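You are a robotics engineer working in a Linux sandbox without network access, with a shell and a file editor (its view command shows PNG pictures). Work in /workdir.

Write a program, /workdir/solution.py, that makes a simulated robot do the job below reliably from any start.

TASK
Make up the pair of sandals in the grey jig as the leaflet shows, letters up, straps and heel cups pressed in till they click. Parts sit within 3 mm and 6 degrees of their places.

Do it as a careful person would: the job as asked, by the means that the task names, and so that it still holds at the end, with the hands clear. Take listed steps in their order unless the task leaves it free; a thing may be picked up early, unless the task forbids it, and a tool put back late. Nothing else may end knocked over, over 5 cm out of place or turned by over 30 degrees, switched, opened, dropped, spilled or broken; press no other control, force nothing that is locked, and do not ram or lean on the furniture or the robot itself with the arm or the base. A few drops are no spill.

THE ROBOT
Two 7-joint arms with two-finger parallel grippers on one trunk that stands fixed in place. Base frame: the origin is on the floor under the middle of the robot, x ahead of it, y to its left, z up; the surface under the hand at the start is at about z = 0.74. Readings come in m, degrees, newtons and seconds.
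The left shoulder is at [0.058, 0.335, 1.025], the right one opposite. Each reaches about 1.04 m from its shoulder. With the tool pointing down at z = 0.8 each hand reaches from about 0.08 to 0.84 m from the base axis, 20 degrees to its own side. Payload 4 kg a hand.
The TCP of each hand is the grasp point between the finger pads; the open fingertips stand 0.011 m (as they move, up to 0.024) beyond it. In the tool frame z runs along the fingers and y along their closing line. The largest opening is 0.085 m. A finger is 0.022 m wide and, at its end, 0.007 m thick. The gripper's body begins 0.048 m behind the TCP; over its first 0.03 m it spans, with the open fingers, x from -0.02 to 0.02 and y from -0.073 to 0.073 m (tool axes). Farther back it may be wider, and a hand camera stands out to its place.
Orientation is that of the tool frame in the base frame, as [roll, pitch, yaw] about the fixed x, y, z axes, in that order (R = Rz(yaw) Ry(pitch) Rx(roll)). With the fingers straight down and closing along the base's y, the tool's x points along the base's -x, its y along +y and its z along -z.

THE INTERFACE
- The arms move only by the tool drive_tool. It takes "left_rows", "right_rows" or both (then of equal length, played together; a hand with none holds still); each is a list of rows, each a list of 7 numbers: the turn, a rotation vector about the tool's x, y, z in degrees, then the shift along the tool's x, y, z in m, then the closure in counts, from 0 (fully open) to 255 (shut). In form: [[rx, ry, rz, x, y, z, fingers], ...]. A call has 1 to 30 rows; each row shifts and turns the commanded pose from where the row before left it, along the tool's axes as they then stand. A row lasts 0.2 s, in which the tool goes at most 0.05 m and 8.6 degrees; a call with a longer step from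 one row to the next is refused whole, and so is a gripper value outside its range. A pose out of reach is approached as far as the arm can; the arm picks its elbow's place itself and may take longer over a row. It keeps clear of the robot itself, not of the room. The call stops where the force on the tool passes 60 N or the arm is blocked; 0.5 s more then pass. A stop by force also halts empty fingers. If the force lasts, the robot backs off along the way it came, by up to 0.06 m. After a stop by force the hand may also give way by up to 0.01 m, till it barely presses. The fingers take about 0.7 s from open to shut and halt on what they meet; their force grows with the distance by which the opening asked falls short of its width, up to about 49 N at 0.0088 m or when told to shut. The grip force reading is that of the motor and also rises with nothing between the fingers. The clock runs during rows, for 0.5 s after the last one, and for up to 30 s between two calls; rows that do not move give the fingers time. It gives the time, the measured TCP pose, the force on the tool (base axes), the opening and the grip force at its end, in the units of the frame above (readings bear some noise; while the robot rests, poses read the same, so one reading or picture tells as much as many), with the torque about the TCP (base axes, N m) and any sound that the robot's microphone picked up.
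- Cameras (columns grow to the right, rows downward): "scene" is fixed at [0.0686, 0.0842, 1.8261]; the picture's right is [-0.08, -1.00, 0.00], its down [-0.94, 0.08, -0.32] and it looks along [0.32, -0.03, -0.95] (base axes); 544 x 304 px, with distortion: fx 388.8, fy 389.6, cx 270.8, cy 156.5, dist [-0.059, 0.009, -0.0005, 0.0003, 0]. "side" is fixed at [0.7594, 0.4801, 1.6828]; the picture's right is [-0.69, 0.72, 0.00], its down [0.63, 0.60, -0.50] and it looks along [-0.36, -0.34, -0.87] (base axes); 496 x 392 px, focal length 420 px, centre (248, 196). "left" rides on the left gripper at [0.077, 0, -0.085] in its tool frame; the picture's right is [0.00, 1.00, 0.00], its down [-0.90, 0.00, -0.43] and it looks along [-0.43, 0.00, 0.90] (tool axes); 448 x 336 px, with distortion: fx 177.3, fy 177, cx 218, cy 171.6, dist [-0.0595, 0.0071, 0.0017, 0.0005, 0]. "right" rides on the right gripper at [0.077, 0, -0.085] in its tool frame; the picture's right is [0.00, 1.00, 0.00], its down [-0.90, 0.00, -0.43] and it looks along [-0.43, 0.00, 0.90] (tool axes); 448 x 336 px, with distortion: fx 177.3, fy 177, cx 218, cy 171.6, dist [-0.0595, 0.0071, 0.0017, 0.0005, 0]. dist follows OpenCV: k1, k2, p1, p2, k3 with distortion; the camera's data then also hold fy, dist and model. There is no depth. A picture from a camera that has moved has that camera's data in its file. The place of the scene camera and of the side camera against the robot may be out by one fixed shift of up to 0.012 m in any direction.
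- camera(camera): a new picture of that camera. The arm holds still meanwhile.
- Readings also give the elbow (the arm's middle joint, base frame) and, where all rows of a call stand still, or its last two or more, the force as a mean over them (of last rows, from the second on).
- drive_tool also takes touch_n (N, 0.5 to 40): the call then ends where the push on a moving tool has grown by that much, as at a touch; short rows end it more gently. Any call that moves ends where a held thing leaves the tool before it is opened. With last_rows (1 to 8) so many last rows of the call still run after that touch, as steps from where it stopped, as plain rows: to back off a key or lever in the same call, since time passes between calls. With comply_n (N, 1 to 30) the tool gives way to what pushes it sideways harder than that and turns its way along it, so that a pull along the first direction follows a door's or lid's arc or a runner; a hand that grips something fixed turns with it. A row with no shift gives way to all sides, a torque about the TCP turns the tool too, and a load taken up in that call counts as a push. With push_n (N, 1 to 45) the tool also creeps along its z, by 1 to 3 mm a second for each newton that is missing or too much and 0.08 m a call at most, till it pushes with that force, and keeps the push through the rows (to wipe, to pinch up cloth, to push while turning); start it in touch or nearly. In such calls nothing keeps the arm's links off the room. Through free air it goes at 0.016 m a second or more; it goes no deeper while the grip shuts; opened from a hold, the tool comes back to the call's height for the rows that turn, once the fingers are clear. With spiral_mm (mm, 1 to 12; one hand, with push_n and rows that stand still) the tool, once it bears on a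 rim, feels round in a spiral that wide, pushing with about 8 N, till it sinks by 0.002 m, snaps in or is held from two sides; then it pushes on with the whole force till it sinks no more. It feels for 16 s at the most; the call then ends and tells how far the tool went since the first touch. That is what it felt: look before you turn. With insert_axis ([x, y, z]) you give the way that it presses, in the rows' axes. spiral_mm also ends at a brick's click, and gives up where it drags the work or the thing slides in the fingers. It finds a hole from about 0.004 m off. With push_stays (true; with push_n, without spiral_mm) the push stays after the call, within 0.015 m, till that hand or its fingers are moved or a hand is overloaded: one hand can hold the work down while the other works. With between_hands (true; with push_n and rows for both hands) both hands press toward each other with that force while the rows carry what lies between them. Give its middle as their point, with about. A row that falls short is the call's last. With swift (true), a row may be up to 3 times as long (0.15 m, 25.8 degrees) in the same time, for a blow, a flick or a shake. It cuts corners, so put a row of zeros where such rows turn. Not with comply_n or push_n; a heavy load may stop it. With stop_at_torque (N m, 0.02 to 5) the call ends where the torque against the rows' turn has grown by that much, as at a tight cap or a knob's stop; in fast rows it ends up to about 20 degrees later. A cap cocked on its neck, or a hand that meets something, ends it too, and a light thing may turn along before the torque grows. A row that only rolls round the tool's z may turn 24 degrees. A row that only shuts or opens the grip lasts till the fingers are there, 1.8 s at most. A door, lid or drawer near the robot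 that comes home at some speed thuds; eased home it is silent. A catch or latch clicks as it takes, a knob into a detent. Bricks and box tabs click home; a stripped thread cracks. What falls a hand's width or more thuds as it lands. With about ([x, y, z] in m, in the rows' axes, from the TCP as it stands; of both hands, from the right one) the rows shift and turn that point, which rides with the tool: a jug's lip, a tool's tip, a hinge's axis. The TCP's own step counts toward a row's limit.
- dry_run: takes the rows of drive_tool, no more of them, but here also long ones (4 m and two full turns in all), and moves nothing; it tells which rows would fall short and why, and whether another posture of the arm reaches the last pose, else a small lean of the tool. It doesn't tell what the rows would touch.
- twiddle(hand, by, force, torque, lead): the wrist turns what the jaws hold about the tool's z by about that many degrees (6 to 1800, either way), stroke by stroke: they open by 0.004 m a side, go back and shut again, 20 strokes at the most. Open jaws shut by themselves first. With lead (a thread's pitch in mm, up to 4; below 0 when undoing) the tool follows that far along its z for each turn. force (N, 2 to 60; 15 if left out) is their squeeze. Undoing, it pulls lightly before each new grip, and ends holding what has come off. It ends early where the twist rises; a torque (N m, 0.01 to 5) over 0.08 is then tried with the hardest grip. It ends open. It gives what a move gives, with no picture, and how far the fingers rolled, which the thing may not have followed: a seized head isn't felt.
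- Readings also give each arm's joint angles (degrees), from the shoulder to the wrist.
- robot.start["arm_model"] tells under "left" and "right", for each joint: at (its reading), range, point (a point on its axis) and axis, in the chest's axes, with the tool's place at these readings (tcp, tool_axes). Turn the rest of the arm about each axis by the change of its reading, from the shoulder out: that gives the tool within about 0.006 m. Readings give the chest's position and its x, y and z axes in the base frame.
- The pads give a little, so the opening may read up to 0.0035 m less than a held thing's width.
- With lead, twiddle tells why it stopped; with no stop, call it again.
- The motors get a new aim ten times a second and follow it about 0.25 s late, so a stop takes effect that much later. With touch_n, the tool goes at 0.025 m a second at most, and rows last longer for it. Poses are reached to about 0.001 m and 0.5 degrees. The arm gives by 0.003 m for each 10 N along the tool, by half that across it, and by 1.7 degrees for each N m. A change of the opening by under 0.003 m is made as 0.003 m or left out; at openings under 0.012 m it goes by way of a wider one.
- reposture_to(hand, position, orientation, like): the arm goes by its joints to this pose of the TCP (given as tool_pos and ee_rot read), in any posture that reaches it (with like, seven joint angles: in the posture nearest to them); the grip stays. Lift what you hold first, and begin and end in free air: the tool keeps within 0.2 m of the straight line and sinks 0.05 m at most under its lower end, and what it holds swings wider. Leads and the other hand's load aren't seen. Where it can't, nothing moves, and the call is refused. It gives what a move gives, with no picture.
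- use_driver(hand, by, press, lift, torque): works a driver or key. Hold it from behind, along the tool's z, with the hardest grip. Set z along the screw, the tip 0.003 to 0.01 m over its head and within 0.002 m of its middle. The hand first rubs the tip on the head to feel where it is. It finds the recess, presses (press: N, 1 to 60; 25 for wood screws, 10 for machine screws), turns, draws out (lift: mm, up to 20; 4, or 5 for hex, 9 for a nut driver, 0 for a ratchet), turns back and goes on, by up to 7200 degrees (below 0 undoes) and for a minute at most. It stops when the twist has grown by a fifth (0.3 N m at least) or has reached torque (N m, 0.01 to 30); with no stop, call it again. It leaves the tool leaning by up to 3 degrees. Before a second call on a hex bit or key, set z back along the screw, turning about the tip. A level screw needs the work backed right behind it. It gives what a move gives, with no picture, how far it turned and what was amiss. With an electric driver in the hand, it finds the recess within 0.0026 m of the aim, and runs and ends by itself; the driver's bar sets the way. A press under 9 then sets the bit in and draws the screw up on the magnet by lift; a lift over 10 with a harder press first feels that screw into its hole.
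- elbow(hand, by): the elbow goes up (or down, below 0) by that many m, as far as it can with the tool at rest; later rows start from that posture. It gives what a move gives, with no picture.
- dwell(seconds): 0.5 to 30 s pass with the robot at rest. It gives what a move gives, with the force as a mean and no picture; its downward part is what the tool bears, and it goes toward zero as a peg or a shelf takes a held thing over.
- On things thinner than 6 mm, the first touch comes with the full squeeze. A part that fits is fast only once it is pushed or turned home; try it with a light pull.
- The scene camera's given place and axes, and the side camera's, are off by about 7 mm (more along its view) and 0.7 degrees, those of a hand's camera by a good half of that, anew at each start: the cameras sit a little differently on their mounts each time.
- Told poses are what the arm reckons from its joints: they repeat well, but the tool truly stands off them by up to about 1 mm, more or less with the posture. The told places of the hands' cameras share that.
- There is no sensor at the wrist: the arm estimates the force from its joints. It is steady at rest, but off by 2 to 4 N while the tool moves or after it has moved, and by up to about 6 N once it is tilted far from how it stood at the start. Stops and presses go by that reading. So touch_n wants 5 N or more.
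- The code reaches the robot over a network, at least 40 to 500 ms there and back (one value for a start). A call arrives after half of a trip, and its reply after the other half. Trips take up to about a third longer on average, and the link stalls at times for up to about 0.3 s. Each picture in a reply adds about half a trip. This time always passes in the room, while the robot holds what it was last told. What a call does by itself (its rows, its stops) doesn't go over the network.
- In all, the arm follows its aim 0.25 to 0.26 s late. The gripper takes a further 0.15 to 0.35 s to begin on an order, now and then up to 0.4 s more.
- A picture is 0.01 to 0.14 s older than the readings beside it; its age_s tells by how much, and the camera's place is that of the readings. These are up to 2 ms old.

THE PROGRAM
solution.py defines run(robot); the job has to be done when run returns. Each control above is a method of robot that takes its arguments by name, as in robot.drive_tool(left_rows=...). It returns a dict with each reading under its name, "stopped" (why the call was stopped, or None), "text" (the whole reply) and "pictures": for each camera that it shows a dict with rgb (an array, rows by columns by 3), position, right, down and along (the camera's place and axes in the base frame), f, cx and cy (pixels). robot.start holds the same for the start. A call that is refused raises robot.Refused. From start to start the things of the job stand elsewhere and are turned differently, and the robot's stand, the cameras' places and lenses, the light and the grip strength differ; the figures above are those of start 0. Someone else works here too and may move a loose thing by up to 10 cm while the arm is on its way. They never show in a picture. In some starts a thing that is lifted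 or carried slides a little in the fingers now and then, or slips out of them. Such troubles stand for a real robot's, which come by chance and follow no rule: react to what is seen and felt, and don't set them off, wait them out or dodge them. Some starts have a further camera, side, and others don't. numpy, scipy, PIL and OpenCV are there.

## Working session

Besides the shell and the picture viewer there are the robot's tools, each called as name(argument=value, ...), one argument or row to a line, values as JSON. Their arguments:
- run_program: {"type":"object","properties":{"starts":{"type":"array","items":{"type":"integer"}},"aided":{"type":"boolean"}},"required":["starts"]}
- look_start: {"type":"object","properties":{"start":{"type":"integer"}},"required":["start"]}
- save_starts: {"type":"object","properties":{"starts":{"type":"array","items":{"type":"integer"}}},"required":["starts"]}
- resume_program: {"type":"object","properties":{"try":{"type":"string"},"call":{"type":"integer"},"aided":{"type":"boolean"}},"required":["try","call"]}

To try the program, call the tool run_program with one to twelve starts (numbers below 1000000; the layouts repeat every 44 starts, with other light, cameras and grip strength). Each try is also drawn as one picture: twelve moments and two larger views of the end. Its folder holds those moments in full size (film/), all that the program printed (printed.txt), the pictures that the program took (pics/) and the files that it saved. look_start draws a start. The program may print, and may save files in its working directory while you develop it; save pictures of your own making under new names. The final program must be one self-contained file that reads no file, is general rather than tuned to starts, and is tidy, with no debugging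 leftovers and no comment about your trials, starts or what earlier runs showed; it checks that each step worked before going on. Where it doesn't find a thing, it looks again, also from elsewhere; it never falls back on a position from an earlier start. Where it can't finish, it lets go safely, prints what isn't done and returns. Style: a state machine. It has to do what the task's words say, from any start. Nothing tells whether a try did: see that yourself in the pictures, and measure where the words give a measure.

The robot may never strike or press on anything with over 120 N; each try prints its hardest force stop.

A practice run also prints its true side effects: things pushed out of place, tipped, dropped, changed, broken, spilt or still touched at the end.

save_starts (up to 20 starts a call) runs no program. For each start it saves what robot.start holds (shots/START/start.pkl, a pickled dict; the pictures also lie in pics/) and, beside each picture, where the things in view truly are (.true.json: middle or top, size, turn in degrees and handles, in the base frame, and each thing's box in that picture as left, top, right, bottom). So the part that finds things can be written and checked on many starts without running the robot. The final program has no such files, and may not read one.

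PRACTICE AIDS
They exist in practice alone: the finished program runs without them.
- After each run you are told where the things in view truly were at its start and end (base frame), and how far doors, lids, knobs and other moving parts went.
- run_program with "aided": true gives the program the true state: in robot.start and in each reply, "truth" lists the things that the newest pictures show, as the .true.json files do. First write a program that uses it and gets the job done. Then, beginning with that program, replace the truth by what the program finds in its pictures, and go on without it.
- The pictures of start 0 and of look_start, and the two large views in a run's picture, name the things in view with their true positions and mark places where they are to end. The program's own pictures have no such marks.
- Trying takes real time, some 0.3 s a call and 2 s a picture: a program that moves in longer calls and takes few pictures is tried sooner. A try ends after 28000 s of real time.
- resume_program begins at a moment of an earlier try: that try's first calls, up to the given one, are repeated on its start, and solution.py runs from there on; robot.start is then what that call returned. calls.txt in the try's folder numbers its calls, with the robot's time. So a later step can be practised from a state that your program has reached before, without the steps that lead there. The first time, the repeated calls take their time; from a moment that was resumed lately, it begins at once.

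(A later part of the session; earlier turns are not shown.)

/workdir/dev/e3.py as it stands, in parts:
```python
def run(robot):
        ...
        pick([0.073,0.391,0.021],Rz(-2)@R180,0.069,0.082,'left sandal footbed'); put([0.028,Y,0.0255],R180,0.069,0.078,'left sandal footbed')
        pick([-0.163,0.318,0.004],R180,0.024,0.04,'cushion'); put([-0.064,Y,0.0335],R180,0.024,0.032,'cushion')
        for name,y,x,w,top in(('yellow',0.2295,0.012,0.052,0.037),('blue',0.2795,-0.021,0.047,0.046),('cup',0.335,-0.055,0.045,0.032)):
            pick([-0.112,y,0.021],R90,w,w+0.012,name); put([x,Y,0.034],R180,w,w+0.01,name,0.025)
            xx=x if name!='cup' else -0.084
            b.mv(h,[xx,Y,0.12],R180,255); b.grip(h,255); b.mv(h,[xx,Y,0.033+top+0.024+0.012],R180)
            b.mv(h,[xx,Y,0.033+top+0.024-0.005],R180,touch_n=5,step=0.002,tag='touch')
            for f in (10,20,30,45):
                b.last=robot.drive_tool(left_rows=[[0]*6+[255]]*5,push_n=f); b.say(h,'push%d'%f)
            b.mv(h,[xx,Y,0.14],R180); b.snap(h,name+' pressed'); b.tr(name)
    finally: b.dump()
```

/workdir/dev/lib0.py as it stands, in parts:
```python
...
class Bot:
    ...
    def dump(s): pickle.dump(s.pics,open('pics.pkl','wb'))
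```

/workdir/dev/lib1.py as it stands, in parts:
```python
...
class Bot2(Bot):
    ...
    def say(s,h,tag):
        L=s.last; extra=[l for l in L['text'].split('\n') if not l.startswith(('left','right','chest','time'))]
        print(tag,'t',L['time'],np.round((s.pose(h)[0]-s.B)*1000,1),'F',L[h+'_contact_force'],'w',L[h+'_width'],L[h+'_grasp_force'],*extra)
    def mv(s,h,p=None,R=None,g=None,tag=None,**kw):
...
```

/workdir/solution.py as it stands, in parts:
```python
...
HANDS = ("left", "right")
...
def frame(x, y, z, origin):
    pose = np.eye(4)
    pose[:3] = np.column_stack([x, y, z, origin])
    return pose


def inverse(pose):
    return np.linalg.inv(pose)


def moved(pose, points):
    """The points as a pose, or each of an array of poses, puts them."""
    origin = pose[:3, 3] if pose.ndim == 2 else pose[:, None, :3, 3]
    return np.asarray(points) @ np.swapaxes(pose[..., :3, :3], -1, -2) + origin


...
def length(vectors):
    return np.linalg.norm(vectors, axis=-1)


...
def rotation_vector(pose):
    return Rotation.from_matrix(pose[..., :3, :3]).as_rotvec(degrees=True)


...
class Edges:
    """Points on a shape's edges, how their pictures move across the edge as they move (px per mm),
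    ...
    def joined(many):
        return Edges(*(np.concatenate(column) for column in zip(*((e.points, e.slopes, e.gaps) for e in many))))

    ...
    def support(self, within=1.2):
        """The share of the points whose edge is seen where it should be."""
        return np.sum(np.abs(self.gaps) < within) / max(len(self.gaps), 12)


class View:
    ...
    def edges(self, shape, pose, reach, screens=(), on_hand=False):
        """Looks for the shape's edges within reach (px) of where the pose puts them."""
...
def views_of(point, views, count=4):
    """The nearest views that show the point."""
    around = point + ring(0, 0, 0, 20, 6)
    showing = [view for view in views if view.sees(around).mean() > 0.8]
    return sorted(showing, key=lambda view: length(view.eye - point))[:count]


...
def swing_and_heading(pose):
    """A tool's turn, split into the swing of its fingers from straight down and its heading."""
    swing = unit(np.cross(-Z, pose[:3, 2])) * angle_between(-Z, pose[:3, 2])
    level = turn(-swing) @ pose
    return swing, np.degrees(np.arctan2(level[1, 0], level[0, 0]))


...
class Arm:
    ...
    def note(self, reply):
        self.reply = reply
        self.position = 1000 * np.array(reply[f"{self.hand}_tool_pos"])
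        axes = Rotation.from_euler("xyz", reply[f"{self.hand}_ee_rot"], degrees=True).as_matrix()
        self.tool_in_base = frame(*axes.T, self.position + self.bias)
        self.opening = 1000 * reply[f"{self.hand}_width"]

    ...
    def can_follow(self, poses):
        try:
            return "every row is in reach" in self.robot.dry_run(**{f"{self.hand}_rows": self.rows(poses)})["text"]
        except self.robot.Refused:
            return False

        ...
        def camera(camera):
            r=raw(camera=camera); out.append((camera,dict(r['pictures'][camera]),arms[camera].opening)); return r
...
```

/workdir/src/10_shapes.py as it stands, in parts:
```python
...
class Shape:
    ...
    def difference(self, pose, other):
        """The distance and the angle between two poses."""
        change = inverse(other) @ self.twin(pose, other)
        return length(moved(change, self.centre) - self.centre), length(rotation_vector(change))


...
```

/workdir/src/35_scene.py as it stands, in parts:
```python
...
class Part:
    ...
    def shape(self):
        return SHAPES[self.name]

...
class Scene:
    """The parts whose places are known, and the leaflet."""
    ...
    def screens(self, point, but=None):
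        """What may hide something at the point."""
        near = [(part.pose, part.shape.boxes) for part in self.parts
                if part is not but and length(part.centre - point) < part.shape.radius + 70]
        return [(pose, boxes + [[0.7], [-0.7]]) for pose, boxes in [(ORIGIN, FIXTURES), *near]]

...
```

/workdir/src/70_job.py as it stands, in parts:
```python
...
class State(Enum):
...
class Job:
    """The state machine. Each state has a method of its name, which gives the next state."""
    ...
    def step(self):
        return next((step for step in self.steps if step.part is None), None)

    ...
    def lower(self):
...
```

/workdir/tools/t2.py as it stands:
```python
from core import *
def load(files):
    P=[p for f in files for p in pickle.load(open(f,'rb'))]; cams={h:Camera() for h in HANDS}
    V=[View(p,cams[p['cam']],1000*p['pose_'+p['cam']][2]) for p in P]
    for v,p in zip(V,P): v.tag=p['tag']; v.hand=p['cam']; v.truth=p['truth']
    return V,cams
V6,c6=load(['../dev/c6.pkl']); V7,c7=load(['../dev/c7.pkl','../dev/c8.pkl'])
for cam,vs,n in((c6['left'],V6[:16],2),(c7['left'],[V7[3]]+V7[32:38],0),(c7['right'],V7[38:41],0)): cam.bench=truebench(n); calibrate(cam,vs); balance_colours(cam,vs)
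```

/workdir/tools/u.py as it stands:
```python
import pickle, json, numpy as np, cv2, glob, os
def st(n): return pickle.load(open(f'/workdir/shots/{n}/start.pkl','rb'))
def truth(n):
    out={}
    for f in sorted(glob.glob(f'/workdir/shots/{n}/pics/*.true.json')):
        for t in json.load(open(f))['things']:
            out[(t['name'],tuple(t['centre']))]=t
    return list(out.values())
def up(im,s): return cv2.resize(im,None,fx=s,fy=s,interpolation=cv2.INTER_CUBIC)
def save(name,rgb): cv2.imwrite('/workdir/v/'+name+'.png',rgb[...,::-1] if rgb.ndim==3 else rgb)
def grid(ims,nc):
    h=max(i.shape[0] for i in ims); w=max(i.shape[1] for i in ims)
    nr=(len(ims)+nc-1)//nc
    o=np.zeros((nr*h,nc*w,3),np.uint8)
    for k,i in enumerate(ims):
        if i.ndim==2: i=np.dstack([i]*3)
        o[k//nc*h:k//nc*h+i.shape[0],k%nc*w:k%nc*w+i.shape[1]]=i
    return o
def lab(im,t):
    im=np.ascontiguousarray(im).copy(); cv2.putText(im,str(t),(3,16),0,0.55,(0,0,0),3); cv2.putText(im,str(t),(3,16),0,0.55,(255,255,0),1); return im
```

```bash
cd /workdir; cat src/70_job.py; cat tools/core.py tools/t8.py tools/t11.py dev/e5.py
```

```text
# ---------------------------------------------------------------- the job

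@dataclass(eq=False)
class Step:
    """One part's place on one sandal."""
    side: str
    name: str
    goal: np.ndarray
    depth: float  # how far the part sinks from where its guides begin
    most_drop: float  # how much of that may be left when it is let go
    clicks: bool
    part: Part = None
    tries: int = 0

    def __str__(self):
        return f"{self.name.removeprefix(self.side + ' ')} of the {self.side} sandal"

    def has_begun(self, part):
        """Whether the part sits in its guides, so that it only needs pressing."""
        offset = inverse(self.goal) @ part.shape.twin(part.pose, self.goal)
        lead = moved(offset, (0, 0, part.shape.vertices[:, 2].min() / 2))
        return (length(lead[:2]) < 3.5 and offset[2, 3] < self.depth - 2.5
                and length(rotation_vector(offset)) < 500 / part.shape.radius)


def leaflet_steps():
    """The steps in the leaflet's order: name, x and z of the place, depth, most drop, click."""
    table = [("{} outsole", 0, 12, 12, 3.5, False), ("{} midsole", 0, 18, 13, 3.5, False),
             ("{} footbed", 0, 24, 7, 3, False), ("cushion", Sole.CUSHION_HOLE, 29, 8, 7, False),
             ("red strap", 46, 32, 18, 10, True), ("yellow strap", 13, 32, 18, 10, True),
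             ("blue strap", -20, 32, 18, 10, True), ("heel cup", -44, 32, 18, 10, True)]
    return [Step(side, name.format(side), shift(x, SIDE[side] * SANDAL_Y, z), *rest)
            for name, x, z, *rest in table for side in HANDS]


class State(Enum):
    FIND_BENCH = auto()
    SURVEY = auto()
    CHOOSE = auto()
    APPROACH = auto()
    PICK = auto()
    CARRY = auto()
    ALIGN = auto()
    LOWER = auto()
    LAY_ASIDE = auto()
    RELEASE = auto()
    INSPECT = auto()
    PRESS = auto()
    FINISH = auto()
    END = auto()


class Job:
    """The state machine. Each state has a method of its name, which gives the next state."""
    MOST_TRIES = 14
    SQUEEZE = 12.0
    TOUCH = 10.0

    def __init__(self, robot):
        self.robot = robot
        self.arms = [Arm(robot, hand) for hand in HANDS]
        self.scene, self.steps = Scene(), leaflet_steps()
        self.surveys = 0
        self.failures = []  # arms with the tool poses at which they failed in this step
        self.arm = None  # the arm that is out over the bench
        self.part = self.plan = None  # what is being moved, and how
        self.fitting = False  # whether it goes onto the sandal rather than to a free spot
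        self.hold = None  # its pose in the tool's frame while it is held
        self.snags = 0  # how often it has failed to go in since it was picked

    @property
    def step(self):
        return next((step for step in self.steps if step.part is None), None)

    def run(self):
        state = State.FIND_BENCH
        while state is not State.END:
            try:
                state = getattr(self, state.name.lower())()
            except self.robot.Refused as refusal:
                print("The robot refused a call:", refusal)
                state = State.END if state is State.FINISH else State.FINISH
        for step in self.steps:
            if step.part is None:
                print("Not done:", step)

    # ---- helpers

    def use(self, arm):
        """Makes this arm the one at work, and sends the other to its rest."""
        if self.arm not in (None, arm):
            self.travel(self.arm.resting_pose)
            self.arm.rest()
        self.arm = arm

    def load(self, hold):
        return None if hold is None else moved(hold, thinned(self.part.shape.cloud, 6))

    def travel(self, end, then=()):
        """Takes the tool over everything to a pose from which it can go on to further ones."""
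        relief = self.scene.relief(but=None if self.hold is None else self.part)
        for route in routes(self.arm, None, end, relief, self.load(self.hold)):
            if self.arm.can_follow([*route, *then]):
                return self.arm.follow(route) and length((self.arm.pose - end)[:3, 3]) < 8
        return False

    def look_from(self, poses):
        """Pictures from those of the tool poses that can be reached, raised clear of everything."""
        views = []
        rooms = hand_room(self.scene.relief(), np.array(poses), OPEN, 8)
        for pose, room in zip(poses, rooms):
            if self.travel(self.arm.within_reach(shift(Z * max(0, 13 - room)) @ pose)):
                self.arm.grip(OPEN)
                views.append(self.arm.look())
        return views

    def tour(self, arm):
        """Pictures of the arm's half of the bench; each survey takes them from other places."""
        self.use(arm)
        side, variant = SIDE[arm.hand], self.surveys % 3
        heading, sideways, height = ((0, 0, 235), (-40, 40, 215), (40, -35, 260))[variant]
        stations = [(-60, y, 0) for y in (450, 260, 70)] + [(80, y, 15) for y in (70, 260, 450)]
        return self.look_from([shift(x, side * (y + sideways), height) @ turn(Y, -tilt) @ turn(Z, side * heading)
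                               @ DOWN @ shift(-CAMERA_MOUNT[:3, 3]) for x, y, tilt in stations])

    def look_around(self, poses, place):
        """Finds the loose parts about a place afresh."""
        views = self.look_from(poses)
        near = [part for part in self.scene.loose() if length(part.centre - place) < 60 + part.shape.radius]
        self.scene.update([part for part in near if part is self.part or len(views_of(part.centre, views)) > 1], views)
        return views

    def check_hold(self):
        """Measures how the part sits in the fingers; gives the picture, or None if it isn't there."""
        view, shape = self.arm.look(), self.part.shape
        squash = np.diag([1, min(1, self.arm.opening / self.plan.width) if shape.colour == "black" else 1, 1, 1])
        expected = view.tool @ squash @ self.hold
        pose, edges = fit(shape, expected, [view])
        if edges.support() < shape.least_support + 0.15:
            slides = [shift(x, 0, z) @ turn(Y, pitch) for x in (-7, 7) for z in (-5, 5) for pitch in (-15, 15)]
            fits = [fit(shape, view.tool @ slide @ squash @ self.hold, [view]) for slide in slides]
            pose, edges = max([(pose, edges), *fits], key=lambda result: result[1].support())
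        if edges.support() < shape.least_support - 0.1 or shape.difference(pose, expected)[0] > 20:
            return None
        self.hold = rigid(inverse(view.tool @ squash) @ pose)
        self.part.pose = view.tool @ self.hold
        return view

    def place_of(self, step, view):
        """The step's goal as this very picture shows it, going by what the part is to rest on."""
        layers = [done for done in self.steps if done.side == step.side and done.part and isinstance(done.part.shape, Sole)]
        shape, nominal, base = (layers[-1].part.shape, layers[-1].goal, layers[-1].part) if layers else (BENCH, ORIGIN, None)
        pose, edges = fit(shape, nominal, [view], self.scene.screens(step.goal[:3, 3], base), (5, 4) + FINE, LEVEL)
        goal = pose @ inverse(nominal) @ step.goal
        return goal if edges.support() > 0.5 and length((goal - step.goal)[:3, 3]) < 5 else step.goal

    def in_the_way(self, part, goal):
        """The loose parts that lie on the part or about its goal."""
        itself, there = (Relief([Part(part.name, pose)], floor=-99) for pose in (part.pose, goal))
        return [other for other in self.scene.loose(but=part)
                if np.sum((other.cloud[:, 2] > itself.under(other.cloud) + 3) & (itself.under(other.cloud) > 0)) > 15
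                or np.any(there.under(other.cloud, 16) > 0)]

    def failed_at(self, tool):
        self.failures.append((self.arm, tool))

    # ---- states

    def find_bench(self):
        views = [View(self.robot.start["pictures"][arm.hand], arm.camera, arm.opening) for arm in self.arms]
        for arm in self.arms:
            arm.rest()
            views.append(arm.look())
        while self.surveys < 3:
            guess, views = guess_bench(views), []
            for arm in self.arms:
                arm.camera.bench = arm.camera.bench @ guess
            tours = [self.tour(arm) for arm in self.arms]
            self.surveys += 1
            views = sum(tours, [])
            if all(tour and calibrate(arm.camera, tour) for arm, tour in zip(self.arms, tours)):
                self.scene.leaflet = find_leaflet(views)
                self.scene.update([], views)
                return State.CHOOSE
        print("The jig was not found.")
        return State.FINISH

    def survey(self):
        views = sum((self.tour(arm) for arm in sorted(self.arms, key=lambda arm: arm is not self.arm)), [])
        self.surveys += 1
        self.scene.update(self.scene.loose(), views)
        return State.CHOOSE

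    def choose(self):
        step = self.step
        if step is None or step.tries >= self.MOST_TRIES:
            return State.FINISH
        step.tries += 1
        parts = [part for part in self.scene.named(step.name) if not part.fitted]
        for self.part in parts:
            if step.has_begun(self.part):
                return State.PRESS
        if not parts:
            return State.SURVEY
        part = max(parts, key=lambda part: SIDE[step.side] * part.centre[1] + 999 * within(JIG * (1, 1, 9), part.centre))
        obstacles = self.in_the_way(part, step.goal)
        if not obstacles:
            planner = Planner(self.scene, part, self.arms, self.failures)
            direct = planner.plan(part.pose, step.goal, step.most_drop)
            parking = None if direct and direct.cost < 3 else planner.parking(step)
            self.fitting = bool(direct) and not (parking and parking.cost - 0.5 < direct.cost)
            self.part, self.plan = part, direct if self.fitting else parking
            if self.plan:
                return State.APPROACH
            obstacles = sorted(self.scene.loose(but=part), key=lambda other: min(
                length(other.centre - part.centre), length(other.centre - step.goal[:3, 3])))[:2]
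        for self.part in obstacles:
            later = next(later for later in self.steps if later.name == self.part.name and later.part is None)
            self.fitting, self.plan = False, Planner(self.scene, self.part, self.arms, self.failures).parking(later)
            if self.plan:
                return State.APPROACH
        return State.SURVEY

    def approach(self):
        """Goes to the part, looks at it closely and settles the plan."""
        part, plan, before = self.part, self.plan, self.part.pose
        self.use(plan.arm)
        tool = before @ plan.grasp
        offsets = (-50, 45, -45), (-50, -45, -45), (0, 0, -STANDOFF)
        views = self.look_around([tool @ shift(offset) for offset in offsets], part.centre)
        if part not in self.scene.parts:
            return State.SURVEY if self.scene.missing(part.name) else State.CHOOSE
        distance, angle = part.shape.difference(part.pose, before)
        if distance > 8 or angle > 25:
            return State.CHOOSE
        planner = Planner(self.scene, part, [self.arm], self.failures)
        self.plan = planner.plan(part.pose, plan.goal, self.step.most_drop if self.fitting else PARKING_DROP, tool)
        if not self.plan or len(views) < 2 or not self.travel(part.pose @ self.plan.grasp @ shift(0, 0, -STANDOFF)):
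            self.failed_at(tool)
            return State.CHOOSE
        tool = part.pose @ self.plan.grasp
        ways = routes(self.arm, tool, self.plan.release, planner.relief, self.load(inverse(self.plan.grasp)))
        if not any(self.arm.can_follow([tool, *way]) for way in ways):
            self.failed_at(self.plan.release if self.arm.can_follow([tool]) else tool)
            return State.CHOOSE
        return State.PICK

    def pick(self):
        arm, tool = self.arm, self.part.pose @ self.plan.grasp
        arm.grip(self.plan.opening)
        arm.follow([tool @ shift(0, 0, -STANDOFF + 4)])
        if arm.feel([tool @ shift(0, 0, -12), tool], self.TOUCH) < 2.5:
            arm.grip(max(0, self.plan.width - self.SQUEEZE))
            if abs(arm.opening - self.plan.width + 4) < 7.5:
                self.hold, self.snags = inverse(arm.pose) @ self.part.pose, 0
                lifted = arm.follow([shift(Z * 25) @ arm.pose], stride=8)
                if lifted and self.check_hold():
                    return State.CARRY
                arm.feel([shift(Z * 3) @ tool], self.TOUCH) if arm.opening > arm.asked_opening + 1 else None
        self.failed_at(tool)
        return State.RELEASE

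    def carry(self):
        lift = self.step.depth + 6 if self.fitting else 18
        if self.travel(shift(Z * lift) @ self.plan.goal @ inverse(self.hold)):
            return State.ALIGN
        self.failed_at(self.plan.release)
        return State.LAY_ASIDE if self.check_hold() else State.RELEASE

    def align(self):
        """Brings the held part right over its goal, as one picture shows them both."""
        plan, relief = self.plan, self.scene.relief(but=self.part)
        for _ in range(4):
            view = self.check_hold()
            if view is None:
                return State.RELEASE
            if self.fitting:
                plan.goal = self.part.shape.twin(self.place_of(self.step, view), self.part.pose)
            plan.grasp = inverse(self.hold)
            plan.drop = max(0, -hand_room(relief, np.array([plan.goal @ plan.grasp]), self.arm.opening)[0])
            if self.fitting and plan.drop > max(self.step.most_drop + 2, self.step.depth - 5):
                return State.LAY_ASIDE
            above = shift(Z * max(plan.drop + 4, self.step.depth + 4 if self.fitting else 12)) @ plan.goal
            distance, angle = self.part.shape.difference(self.part.pose, above)
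            self.arm.follow([above @ plan.grasp], stride=10)
            if distance < 3.5 and angle < 2 + 100 / self.part.shape.radius ** 1.2:
                break
        return State.LOWER

    def lower(self):
        above = self.arm.pose
        short = self.arm.feel([shift(Z * (above[2, 3] - self.plan.release[2, 3] - 2)) @ self.plan.release,
                               self.plan.release], self.TOUCH)
        if not self.fitting or short < 1.5 or self.plan.drop + short < self.step.depth - 5:
            return State.RELEASE
        self.snags += 1
        self.arm.follow([above], stride=8)
        return State.ALIGN if self.snags < 3 else State.LAY_ASIDE

    def lay_aside(self):
        """Finds a free spot for a part that cannot go where it was meant to."""
        self.snags += 1
        held = [np.array([value]) for value in (inverse(self.hold), self.plan.width, self.plan.opening, 0.0)]
        plan = self.snags < 6 and Planner(self.scene, self.part, [self.arm], self.failures).parking(pickups=held)
        if plan:
            self.fitting, self.plan = False, plan
            return State.CARRY
        self.arm.feel([shift(Z * -self.arm.pose[2, 3]) @ self.arm.pose], self.TOUCH)
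        return State.RELEASE

    def release(self):
        if self.hold is not None:
            self.part.pose, self.hold = self.arm.pose @ self.hold, None
        self.arm.grip(self.plan.opening)
        self.arm.follow([self.arm.pose @ shift(0, 0, -STANDOFF)], stride=15)
        return State.INSPECT

    def inspect(self):
        """Sees where the part has come to rest."""
        place = self.part.centre
        self.look_around([shift(place + offset) @ DOWN for offset in ((-60, 45, 55), (-60, -45, 55), (-10, 0, 55))], place)
        return State.SURVEY if self.part not in self.scene.parts and self.scene.missing(self.part.name) else State.CHOOSE

    def press(self):
        """Presses the part home with the shut fingertips, and checks its height and its click."""
        step, part = self.step, self.part
        tips = DOWN @ shift(0, 0, -fingertip(0))
        first = shift(moved(part.shape.twin(part.pose, step.goal), part.shape.top)) @ tips
        home = shift(moved(step.goal, part.shape.top)) @ tips
        self.use(min(self.arms, key=lambda arm: arm.strain(home) + 2 * (arm is not self.arm)))
        arm = self.arm
        if not self.travel(shift(Z * 22) @ first, [home]):
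            return State.SURVEY
        arm.grip(0)
        arm.follow([shift(Z * 5) @ first])
        arm.feel([first, shift(Z * -4) @ home], self.TOUCH)
        for force in (22, 34, 45) if step.clicks else (10,):
            arm.stay(6, push_n=force)
            if arm.clicked:
                break
        proud = arm.pose[2, 3] - home[2, 3]
        arm.follow([shift(Z * 25) @ arm.pose], stride=15)
        if abs(proud) > 3 or step.clicks and not arm.clicked:
            return State.INSPECT
        step.part, part.fitted, part.pose = part, True, step.goal
        arm.clicked, self.failures = False, []
        print("Fitted the", step)
        return State.CHOOSE

    def finish(self):
        """Sets down whatever is still held, and takes the hands away."""
        if self.hold is not None:
            self.arm.feel([shift(Z * -self.arm.pose[2, 3]) @ self.arm.pose], self.TOUCH)
            self.release()
        self.use(None)
        return State.END


def run(robot):
    Job(robot).run()
import glob, pickle, sys, time
from u import *
exec(compile(''.join(open(f).read() for f in sorted(glob.glob('/workdir/src/*.py'))),'solution','exec'))
np.set_printoptions(suppress=True,linewidth=200,precision=2)
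def truebench(n):
    o=[t['centre'] for t in truth(n%44) if 'outsole' in t['name']]; c=np.mean(o,0)*1000; return shift(c[0]-50,c[1],740)
def draw(view,items,zoom=3,crop=None,screens=()):
    im=up(view.raw,zoom).copy(); allp=[]
    for shape,pose in items:
        e=view.edges(shape,pose,2,screens,on_hand=len(shape.pieces)==2)
        px=(view.project(e.points)+.5)*zoom-.5; allp.append(px)
        for p,g in zip(px,e.gaps): cv2.circle(im,(int(round(p[0])),int(round(p[1]))),1 if zoom>2 else 0,(0,255,255) if abs(g)<1.2 else (255,0,255),-1)
    if crop:
        c=(view.project(moved(items[0][1],items[0][0].centre))*zoom); im=cv2.getRectSubPix(im,(crop,crop),(float(round(c[0]))+.5,float(round(c[1]))+.5))
    return im[::-1,::-1]
SURV={int(f.split('start')[1].split('/')[0]):f for f in glob.glob('/workdir/runs/009*/pics.pkl')+glob.glob('/workdir/runs/010*/pics.pkl')}
def survey(n,fresh=False):
    cams={h:Camera() for h in HANDS}; P=pickle.load(open(SURV[n],'rb')); V=[View(p,cams[h],o) for h,p,o in P]; f=f'/workdir/dev/cal{n}.pkl'
    if os.path.exists(f) and not fresh:
        for h,d in pickle.load(open(f,'rb')).items(): cams[h].__dict__.update(d)
    else:
        for h,c in cams.items():
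            c.bench=truebench(n)@shift(5,-5,0)@turn(Z,1); vs=[v for v in V if v.camera is c]; t=time.time(); s=calibrate(c,vs); balance_colours(c,vs); e=inverse(CAMERA_MOUNT)@c.mount
            print(n,h,round(s,2),(c.bench-truebench(n))[:3,3],rotation_vector(c.bench)[2].round(2),'mount',rotation_vector(e),e[:3,3],c.gains,round(time.time()-t,1))
        pickle.dump({h:c.__dict__ for h,c in cams.items()},open(f,'wb'))
    return V,cams
def truths(n): return [(t['name'],moved(inverse(truebench(n)),1000*np.array(t['centre'])),t['yaw'],t['tilt']) for t in truth(n%44)]
from core import *
import multiprocessing as mp
def one(n):
    V,c=survey(n); S=Scene(); T=truths(n); t=time.time()
    for name in list(SHAPES)[::-1]: S.search(name,V)
    out=[]
    for p in S.parts:
        tt=min([x for x in T if p.name.split()[-1] in x[0] and ('strap' not in p.name or p.name in x[0])],key=lambda x:length(x[1]-p.centre))
        s=Edges.joined([v.edges(p.shape,p.pose,2,S.screens(p.centre,p)) for v in views_of(p.centre,V)]).support(); d=length(tt[1]-p.centre); a=min((angle_between(p.pose[:3,2]*k,Z)-tt[3] for k in((1,-1) if p.name=='cushion' else(1,))),key=abs)
        if not isinstance(p.shape,Sole) or d>1.5 or s<.88: out.append('%s %.2f/%.1f/%+.0f'%(p.name[0],s,d,a))
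    print(n,len(S.parts),'%.0fs'%(time.time()-t),' '.join(out),flush=True)
    pickle.dump([(p.name,p.pose) for p in S.parts],open(f'/workdir/dev/parts{n}.pkl','wb'))
cv2.setNumThreads(1)
with mp.Pool(2) as p: p.map(one,[int(a) for a in sys.argv[1:]] or sorted(SURV))
from core import *
class R: pass
def setup(n):
    r=R(); r.start=st(n); j=Job(r); V,c=survey(n)
    for a in j.arms: a.camera=c[a.hand]
    j.scene.parts=[Part(*a) for a in pickle.load(open(f'/workdir/dev/parts{n}.pkl','rb'))]; j.scene.leaflet=find_leaflet(V); return j
def show(j):
    p=j.plan; a=j.part.pose@p.grasp; f=lambda a:'%d/%d'%(length(swing_and_heading(a)[0]),swing_and_heading(a)[1])
    return '%s %s %s c%.1f w%.0f+%.0f d%.1f %s>%s'%('FIT' if j.fitting else 'PARK%s'%p.goal[:2,3].round(),j.part.name[:6],p.arm.hand[0],p.cost,p.width,p.opening-p.width,p.drop,f(a),f(p.release))
if __name__=='__main__':
  for n in [int(a) for a in sys.argv[1:]]:
    j=setup(n); print('==',n,j.scene.leaflet[:,:2].ravel())
    while True:
        t=time.time(); s=j.choose()
        if s is State.APPROACH: print('  ',show(j),'%.0fs'%(time.time()-t)); j.part.pose=j.plan.goal
        elif s is State.PRESS: j.part.fitted=True; j.step.part=j.part
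        else: print('  ',s,j.step); break
import pickle
def run(robot):
    arms={h:Arm(robot,h) for h in HANDS}; out=[]
    raw=robot.camera
    class R:
        Refused=robot.Refused; drive_tool=staticmethod(robot.drive_tool); dry_run=staticmethod(robot.dry_run)
        @staticmethod
        def camera(camera):
            r=raw(camera=camera); out.append((camera,dict(r['pictures'][camera]),arms[camera].opening)); return r
    for a in arms.values(): a.robot=R
    vs=[View(robot.start['pictures'][h],a.camera,a.opening) for h,a in arms.items()]
    g=guess_bench(vs)
    for a in arms.values(): a.camera.bench=a.camera.bench@g
    print(a.camera.bench[:3,3])
    def rest(a):
        s=SIDE[a.hand]
        a.note(robot.reposture_to(hand=a.hand,position=[0.36,s*0.45,1.05],orientation=[180,0,0],like=[-30,20,-40,100,20,60,0]))
        print(a.hand,a.reply['time'],a.reply[a.hand+'_joint angles'],a.reply['stopped'])
    for a in arms.values(): rest(a)
    for h,a in arms.items():
        s=SIDE[h]; home=a.pose
        for x,y in ((-147,430),(-147,250),(-147,70),(33,70),(33,250),(33,430)):
            p=shift(x,s*y,145)@DOWN
            while a.posture(p)[0]>705: p=shift(-5,0,0)@p
            a.follow([p]); a.look()
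        a.follow([home])
    pickle.dump(out,open('pics.pkl','wb'))
```

```bash
cd /workdir/tools; export OMP_NUM_THREADS=1 OPENBLAS_NUM_THREADS=1; sed -i 's/ balance_colours(c,vs);//' core.py; grep -n balance_colours *.py; rm -f ../dev/cal*.pkl; time python3 t8.py 2>&1 | tail -50
```

```text
t2.py:8:for cam,vs,n in((c6['left'],V6[:16],2),(c7['left'],[V7[3]]+V7[32:38],0),(c7['right'],V7[38:41],0)): cam.bench=truebench(n); calibrate(cam,vs); balance_colours(cam,vs)
2 left 1 [-0.1   0.72 -0.24] 0.03 mount [0.66 0.48 0.29] [-2.21  2.09 -2.79] [0.83 0.84 0.84] 0.6
2 right 1 [ 0.97  0.38 -0.01] 0.07 mount [ 0.22 -0.46 -0.3 ] [ 3.51  4.66 -2.21] [0.9  0.89 0.89] 0.5
2 16 29s h 0.81/0.6/+0 h 0.78/0.4/+1 b 0.90/0.4/+1 b 0.89/0.3/-0 y 0.94/0.6/+0 y 0.89/0.8/+0 r 0.81/0.6/-0 r 0.81/0.7/+0 c 0.93/0.4/+1 c 0.83/0.9/-4
6 left 1 [ 1.27 -0.47 -0.42] -0.02 mount [-0.   -0.32  0.17] [-1.85  0.38 -1.22] [0.95 0.97 0.99] 0.6
6 right 1 [ 0.75 -0.   -0.16] 0.03 mount [-0.13 -0.21  0.23] [ 1.19  0.98 -6.33] [0.85 0.89 0.89] 0.5
6 16 37s h 0.73/0.2/+0 h 0.70/0.3/+0 b 0.90/0.7/+1 b 0.84/0.4/-0 y 0.82/0.4/+0 y 0.76/1.0/+1 r 0.81/1.0/+0 r 0.75/0.8/-0 c 0.93/0.4/+4 c 0.91/0.6/-2
4 left 1 [-0.69 -0.49  0.02] -0.03 mount [0.03 0.14 0.11] [-0.56 -2.2  -0.09] [1.53 1.5  1.51] 0.5
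4 right 1 [0.14 0.58 0.19] 0.07 mount [ 0.03 -0.03 -0.21] [ 4.58 -1.51  0.24] [0.97 0.96 0.99] 0.5
4 16 36s r 0.94/1.6/+0 h 0.77/0.5/+0 h 0.73/0.3/+0 b 0.88/0.8/+1 b 0.80/0.4/-0 y 0.95/0.7/-0 y 0.67/2.0/+1 r 0.87/0.9/+1 r 0.82/0.6/-0 c 0.98/0.6/+2 c 0.83/0.3/+3
12 left 1 [ 0.24 -0.19 -1.35] 0.01 mount [ 0.37 -0.33  0.28] [ 0.76  3.22 -6.7 ] [1.1  1.08 1.1 ] 0.6
12 right 1 [ 0.32  0.01 -1.04] -0.0 mount [ 0.24 -0.09  0.07] [ 2.59  0.55 -9.86] [0.97 0.98 0.97] 0.5
12 16 38s h 0.72/0.4/+1 h 0.65/0.2/+1 b 0.82/0.7/+0 b 0.81/0.5/+1 y 0.87/0.8/-0 y 0.80/1.2/+0 r 0.83/1.5/-0 r 0.77/0.9/-1 c 0.87/0.8/+8 c 0.86/0.6/+3
14 left 1 [ 1.61  0.06 -0.83] 0.08 mount [ 0.14 -0.21  0.23] [-1.52 -3.55 -5.28] [0.83 0.86 0.88] 0.6
14 right 1 [0.76 0.16 0.22] 0.03 mount [-0.24 -0.37 -0.02] [-4.37  1.06 -0.53] [0.93 0.91 0.93] 0.6
14 16 29s h 0.83/0.3/+1 h 0.75/0.5/+0 b 0.91/0.4/+0 b 0.81/0.4/+1 y 0.82/0.6/+1 y 0.87/1.2/-0 r 0.91/1.3/-0 r 0.70/2.4/+0 c 0.93/0.5/+1 c 0.81/1.8/+5
22 left 1 [ 0.59 -0.44 -0.59] -0.02 mount [ 0.8   0.32 -0.09] [-1.31 -1.24 -2.46] [1.13 1.14 1.21] 0.6
22 right 1 [0.57 0.54 0.47] 0.09 mount [-0.06 -0.49  0.14] [-2.21 -0.7  -1.46] [0.82 0.84 0.87] 0.5
22 16 29s h 0.74/0.5/+1 h 0.63/0.5/+0 b 0.87/0.6/+1 b 0.87/0.3/+0 y 0.96/0.7/+0 y 0.80/0.9/-1 r 0.80/0.8/+1 r 0.74/0.7/+0 c 0.69/1.7/+4 c 0.67/0.3/+3
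28 left 1 [ 1.48  0.45 -0.26] -0.05 mount [0.39 0.33 0.39] [-3.97 -0.95 -3.87] [0.86 0.85 0.84] 0.6
28 right 1 [0.54 0.56 0.54] 0.06 mount [ 0.19 -0.04 -0.44] [-0.06 -1.22  3.55] [0.82 0.84 0.83] 0.5
28 16 28s h 0.83/0.3/+0 h 0.78/0.1/+1 b 0.91/0.4/+0 b 0.80/0.8/+1 y 0.82/0.9/+1 y 0.79/1.1/+0 r 0.92/0.5/+0 r 0.87/0.5/-1 c 0.88/1.1/-1 c 0.84/0.7/+3
17 left 1 [ 1.84 -0.14 -0.43] -0.01 mount [-0.15  0.11 -0.05] [ 1.92 -2.35 -4.08] [0.83 0.85 0.86] 0.6
17 right 1 [-0.02  0.56  0.13] 0.1 mount [-0.24  0.26 -0.3 ] [-0.11 -2.12  3.88] [1.01 1.   1.  ] 0.5
17 16 40s h 0.77/0.2/+1 h 0.72/0.6/+1 b 0.91/0.3/+0 b 0.80/1.0/+1 y 0.84/0.7/+0 y 0.80/0.7/+1 r 0.74/0.9/-0 r 0.63/1.1/-1 c 0.85/0.6/+5 c 0.82/0.7/+3
40 left 1 [-0.72 -1.19 -0.07] -0.05 mount [-0.08 -0.04 -0.01] [-4.36 -0.13  2.35] [0.96 1.01 1.09] 0.5
40 right 1 [0.18 0.76 0.58] 0.08 mount [-0.19 -0.38 -0.41] [ 1.28  1.24 -6.41] [0.75 0.74 0.76] 0.4
40 16 31s h 0.75/0.7/+2 h 0.70/1.1/+3 b 0.92/1.1/+2 b 0.90/1.0/+0 y 0.78/1.1/-0 y 0.86/1.3/+1 r 0.81/0.8/-1 r 0.74/0.5/+1 c 0.93/0.6/+1 c 0.93/0.8/-1
32 left 1 [ 0.38 -1.19 -0.61] -0.06 mount [ 0.27  0.17 -0.22] [ 0.49 -2.59  3.  ] [0.86 0.88 0.89] 0.5
32 right 1 [ 0.91 -0.14 -0.09] -0.07 mount [-0.04  0.06  0.17] [ 3.13 -1.29  3.66] [0.93 0.93 0.92] 0.4
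32 16 38s h 0.76/0.3/+1 h 0.75/0.4/+2 b 0.91/0.3/+0 b 0.83/0.5/+1 y 0.88/0.3/-0 y 0.82/0.5/+1 r 0.92/0.5/-0 r 0.77/0.6/+1 c 0.95/0.4/+2 c 0.85/0.3/+2
43 left 1 [-0.32 -0.59  0.22] -0.11 mount [-0.19  0.04  0.28] [-0.61 -1.67  0.38] [0.89 0.89 0.85] 0.7
43 right 1 [0.53 0.63 0.48] 0.02 mount [ 0.08 -0.42  0.09] [2.98 1.58 3.92] [0.79 0.79 0.78] 0.5
43 15 31s l 0.96/1.6/+0 h 0.81/0.3/+1 h 0.72/1.1/+0 b 0.93/1.6/+1 b 0.88/0.5/-0 y 0.96/1.3/+1 y 0.87/0.8/+1 r 0.85/0.8/-0 c 0.88/0.5/+0 c 0.72/0.1/+3
39 left 1 [ 0.79 -1.34 -0.37] 0.01 mount [0.47 0.39 0.23] [ 0.69 -4.27  3.67] [1.03 1.02 1.01] 0.6
39 right 1 [ 1.4  -0.71  0.3 ] -0.09 mount [-0.13  0.02  0.38] [-1.51  0.85  1.52] [1.02 1.04 1.04] 0.5
39 16 30s h 0.78/0.4/+0 h 0.68/0.5/+2 b 0.92/0.7/+1 b 0.76/0.4/+0 y 0.87/0.8/+0 y 0.83/1.0/+2 r 0.84/0.6/-1 r 0.84/0.6/-0 c 0.85/0.4/+2 c 0.80/0.6/+3
real	3m26.120s
user	6m43.214s
sys	0m1.446s
```

```bash
cd /workdir/tools; export OMP_NUM_THREADS=1 OPENBLAS_NUM_THREADS=1; sed -i 's/; balance_colours(cam,vs)//' t2.py; (timeout 500 python3 t11.py 39 2>&1 | tail -40) & (timeout 500 python3 t11.py 28 > /tmp/o28 2>&1); wait; tail -40 /tmp/o28
```

```text
== 39 [ 170. -148.  450.  360.]
   FIT left o l c0.3 w68+12 d1.5 0/-4>0/-4 1s
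   FIT right  r c0.4 w68+12 d0.5 0/4>0/5 0s
   FIT left m l c0.3 w68+12 d1.5 0/-5>0/-4 0s
   FIT right  r c0.3 w68+12 d1.5 0/3>0/5 0s
   FIT left f l c0.4 w68+12 d1.5 0/-4>0/-4 0s
   FIT right  r c0.4 w68+12 d1.5 0/4>0/5 0s
   FIT cushio l c0.6 w24+12 d6.4 1/-29>0/-60 2s
   FIT cushio r c0.7 w24+12 d6.4 3/49>0/90 1s
   FIT red st l c2.4 w56+12 d5.0 39/173>49/0 1s
   FIT red st r c0.3 w56+12 d3.4 6/33>0/0 0s
   FIT yellow l c2.8 w54+12 d3.6 61/-44>30/180 1s
   FIT yellow r c2.3 w54+12 d2.5 40/152>49/0 0s
   FIT blue s l c0.2 w46+12 d-0.0 3/-89>0/0 2s
   FIT blue s r c0.2 w46+12 d-0.0 1/89>5/0 0s
   FIT heel c l c0.2 w44+12 d-0.0 0/-89>0/0 1s
   FIT heel c r c0.2 w44+12 d-0.0 1/-92>0/0 0s
   State.FINISH None
== 28 [ 184. -202.  450.  296.]
   PARK[-113.  179.] red st l c3.2 w56+12 d0.5 19/-153>15/-90 4s
   FIT left o l c0.8 w68+12 d2.4 10/-5>10/-4 0s
   FIT right  r c0.3 w68+12 d1.5 0/4>0/5 0s
   FIT left m l c0.8 w68+12 d2.4 9/-4>10/-4 0s
   FIT right  r c0.3 w68+12 d1.5 0/4>0/5 0s
   FIT left f l c0.9 w68+12 d1.5 5/-4>5/-4 0s
   FIT right  r c0.4 w68+12 d1.5 0/9>0/5 0s
   FIT cushio l c0.8 w24+12 d6.4 2/4>0/0 1s
   PARK[  31. -187.] cushio r c3.7 w24+12 d-0.0 25/-3>59/90 2s
   FIT cushio r c0.6 w24+12 d6.4 0/30>0/45 0s
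   FIT red st l c2.3 w56+12 d6.7 30/90>59/0 0s
   PARK[  40. -225.] yellow r c3.5 w7+12 d0.2 0/86>0/62 3s
   FIT red st r c1.0 w56+12 d6.7 35/-19>20/0 0s
   FIT yellow l c2.1 w54+12 d7.9 36/-28>54/-180 0s
   FIT yellow r c1.9 w54+12 d2.5 40/59>49/180 0s
   FIT blue s l c0.2 w46+12 d-0.0 4/-89>0/0 1s
   FIT blue s r c0.2 w46+12 d-0.0 2/90>5/0 0s
   FIT heel c l c0.1 w44+12 d-0.0 0/38>0/0 1s
   FIT heel c r c0.2 w44+12 d-0.0 0/-90>0/0 0s
   State.FINISH None
```

```bash
cd /workdir; cat > dev/trace.py <<'EOF'


# ---- development trace (not part of the final program)
import pickle as _pickle, time as _time, traceback as _tb
_LOG = open('log.txt', 'w'); _PICS = []; _EV = []; _JOB = []
np.set_printoptions(suppress=True, linewidth=220, precision=1)
def _log(*a):
    print(*a, file=_LOG, flush=True)
def _tp(p):
    s, h = swing_and_heading(p); return '%s t%.0f h%.0f' % (p[:3, 3], length(s), h)
def _pp(p):
    return '%s r%s' % (p[:3, 3], rotation_vector(p))
class _Proxy:
    def __init__(s, r):
        s.r, s.start, s.Refused, s.n, s.t = r, r.start, r.Refused, 0, 0
    def __getattr__(s, name):
        def call(**k):
            s.n += 1
            try:
                r = getattr(s.r, name)(**k)
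            except s.r.Refused as e:
                _log('     #%d %s REFUSED %s' % (s.n, name, e)); raise
            s.t = r.get('time', s.t); j = _JOB[0]
            if name == 'camera':
                h = k['camera']; a = j.arms[HANDS.index(h)]
                _PICS.append((h, dict(r['pictures'][h]), a.opening, r.get('truth'))); _log('     #%d pic %d' % (s.n, len(_PICS) - 1))
            elif name == 'dry_run':
                if 'every row is in reach' not in r['text']: _log('     #%d dry: %s' % (s.n, r['text'][:260].replace('\n', ' ')))
            else:
                h = k.get('hand') or ('left' if 'left_rows' in k else 'right'); a = j.arms[HANDS.index(h)]
                ax = Rotation.from_euler('xyz', r[h + '_ee_rot'], degrees=True).as_matrix()
                p = inverse(a.camera.bench) @ frame(*ax.T, 1000 * np.array(r[h + '_tool_pos']) + a.bias)
                known = ('time', 'left_', 'right_', 'chest')
                extra = ' | '.join(l for l in r['text'].split('\n') if l.strip() and not l.startswith(known))
                _log('     #%d %.0fs %s %s%d %s %s w%.1f g%.0f F%s j7 %.0f %s %s' % (s.n, s.t, h[0], name[:2], len(k.get(h + '_rows', ())), {x: y for x, y in k.items() if 'rows' not in x and name == 'drive_tool'} or '',
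                     _tp(p), 1000 * r[h + '_width'], r[h + '_grasp_force'], np.round(r[h + '_contact_force']), r[h + '_joint angles'][6], r['stopped'] or '', extra[:200]))
            return r
        return call
def _wrap(name):
    f = getattr(Job, name)
    def g(self):
        t = _time.process_time(); n = len(_PICS)
        _log('%s [%s] %s' % (name.upper(), self.step, '' if self.part is None or name == 'choose' else self.part.name + ' ' + _pp(self.part.pose)))
        _EV.append((name, self.robot.n, n, [(p.name, p.pose, p.fitted) for p in self.scene.parts], self.hold))
        r = f(self)
        if name in ('choose', 'approach', 'lay_aside') and r in (State.APPROACH, State.PICK, State.CARRY):
            p = self.plan
            _log('  plan %s %s %s c%.1f w%.0f+%.0f d%.1f %s > %s' % ('FIT' if self.fitting else 'PARK', self.part.name, p.arm.hand, p.cost, p.width, p.opening - p.width, p.drop, _tp(self.part.pose @ p.grasp), _tp(p.release)))
        if name in ('find_bench', 'survey'):
            _log('  parts', len(self.scene.parts), 'bench', self.arms[0].camera.bench[:3, 3], 'leaflet', self.scene.leaflet[:, :2].ravel())
        if _time.process_time() - t > 5: _log('  cpu %.0fs' % (_time.process_time() - t))
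        return r
    setattr(Job, name, g)
for _s in State:
    if _s is not State.END: _wrap(_s.name.lower())
def _truth(part, cam):
    T = _PICS[-1][3]
    if not T: return ''
    T = T if isinstance(T, list) else sum(T.values(), [])
    c = [moved(inverse(cam.bench), 1000 * np.array(t['centre'])) for t in T if 'centre' in t and part.name.split()[-1] in t['name'] and ('strap' not in part.name or part.name in t['name'])]
    return 'err %s' % (part.centre - min(c, key=lambda x: length(x - part.centre))) if c else ''
_ch = Job.check_hold
def _check(self):
    before = self.hold; v = _ch(self)
    if v is None: _log('  hold LOST')
    else:
        d = self.hold @ inverse(before); c = moved(before, self.part.shape.centre)
        _log('  hold sup %.2f slid %s rot %s -> %s %s' % (v.edges(self.part.shape, self.part.pose, 2).support(), moved(d, c) - c, rotation_vector(d), _pp(self.part.pose), _truth(self.part, self.arm.camera)))
    return v
Job.check_hold = _check
_po = Job.place_of
def _place(self, step, view):
    g = _po(self, step, view); _log('  goal off', _pp(inverse(step.goal) @ g)); return g
Job.place_of = _place
_rf = Scene.refit
def _refit(self, part, views):
    before = part.pose; ok = _rf(self, part, views); vs = views_of(part.centre, views)
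    sup = Edges.joined([v.edges(part.shape, part.pose, 2, self.screens(part.centre, part)) for v in vs]).support() if vs else 0
    _log('  refit %s %s sup %.2f n%d moved %.1f/%.0f -> %s %s' % (part.name, ok, sup, len(vs), *part.shape.difference(part.pose, before), _pp(part.pose), _truth(part, views[-1].camera) if views else '')); return ok
Scene.refit = _refit
def run(robot):
    robot = _Proxy(robot); job = Job(robot); _JOB.append(job)
    try:
        job.run()
    except Exception:
        _log(_tb.format_exc()); print(_tb.format_exc()[-900:])
    finally:
        print('calls', robot.n, 'pics', len(_PICS), 'time', robot.t, 'cpu', round(_time.process_time()), 'tries', [s.tries for s in job.steps])
        _pickle.dump((_PICS, _EV, {a.hand: a.camera.__dict__ for a in job.arms}), open('dump.pkl', 'wb'))
EOF
cat > mk.sh <<'EOF'
#!/bin/sh
cd /workdir; cat src/*.py dev/trace.py > solution.py; python3 -m py_compile solution.py && python3 -m pyflakes solution.py 2>/dev/null; rm -rf __pycache__
EOF
chmod +x mk.sh; sed -i '/print("Fitted the", step)/d' src/70_job.py; ./mk.sh; df -h /workdir | tail -1; du -sh runs
```

```text
/dev/vda        252G  1.8G   80G   3% /
239M	runs
```

run_program(
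  starts=[39],
  aided=true,
)

```text
start 39: the program ran to its end; ended at 897 s after 798 calls; force stops 0; side effects: none; picture: runs/011_start39/film.png
truly, at the start (base frame, m): left sandal outsole middle [0.635, 0.1, 0.77], turned 0.0 degrees; left sandal midsole middle [0.633, 0.195, 0.763], turned 0.0 degrees; left sandal footbed middle [0.635, 0.304, 0.764], turned 0.0 degrees; orange heel cushion middle [0.499, 0.378, 0.745], turned -58.0 degrees; right sandal outsole middle [0.635, -0.28, 0.77], turned 0.0 degrees; right sandal midsole middle [0.626, -0.369, 0.763], turned -2.0 degrees; right sandal footbed middle [0.635, -0.484, 0.764], turned 0.0 degrees; orange heel cushion middle [0.416, -0.543, 0.745], turned 170.0 degrees; red strap middle [0.445, -0.036, 0.747], turned -23.0 degrees; yellow strap middle [0.417, 0.358, 0.747], turned -70.0 degrees; blue strap middle [0.473, 0.188, 0.775], turned -90.0 degrees; green heel cup middle [0.473, 0.255, 0.768], turned -90.0 degrees; red strap middle [0.437, -0.298, 0.764], turned -147.0 degrees; yellow strap middle [0.404, -0.171, 0.747], turned 176.0 degrees; blue strap middle [0.473, -0.372, 0.775], turned -90.0 degrees; green heel cup middle [0.473, -0.435, 0.768], turned -90.0 degrees
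truly, at the end (base frame, m): left sandal outsole middle [0.586, -0.028, 0.762], turned 1.0 degrees; left sandal midsole middle [0.607, 0.065, 0.755], turned 7.0 degrees; left sandal footbed middle [0.635, 0.304, 0.764], turned 0.0 degrees; orange heel cushion middle [0.499, 0.378, 0.745], turned -58.0 degrees; right sandal outsole middle [0.586, -0.152, 0.762], turned -1.0 degrees; right sandal midsole middle [0.626, -0.369, 0.763], turned -2.0 degrees; right sandal footbed middle [0.635, -0.484, 0.764], turned 0.0 degrees; orange heel cushion middle [0.416, -0.543, 0.745], turned 170.0 degrees; red strap middle [0.632, 0.143, 0.755], turned -108.0 degrees; yellow strap middle [0.417, 0.358, 0.747], turned -70.0 degrees; blue strap middle [0.473, 0.188, 0.775], turned -90.0 degrees; green heel cup middle [0.473, 0.255, 0.768], turned -90.0 degrees; red strap middle [0.437, -0.298, 0.764], turned -147.0 degrees; yellow strap middle [0.404, -0.171, 0.747], turned 176.0 degrees; blue strap middle [0.473, -0.372, 0.775], turned -90.0 degrees; green heel cup middle [0.473, -0.435, 0.768], turned -90.0 degrees
Not done: midsole of the left sandal
Not done: midsole of the right sandal
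Not done: footbed of the left sandal
Not done: footbed of the right sandal
Not done: cushion of the left sandal
Not done: cushion of the right sandal
Not done: red strap of the left sandal
Not done: red strap of the right sandal
Not done: yellow strap of the left sandal
Not done: yellow strap of the right sandal
Not done: blue strap of the left sandal
Not done: blue strap of the right sandal
Not done: heel cup of the left sandal
Not done: heel cup of the right sandal
calls 798 pics 179 time 896.9 cpu 91 tries [4, 4, 14, 0, 0, 0, 0, 0, 0, 0, 0, 0, 0, 0, 0, 0]
```

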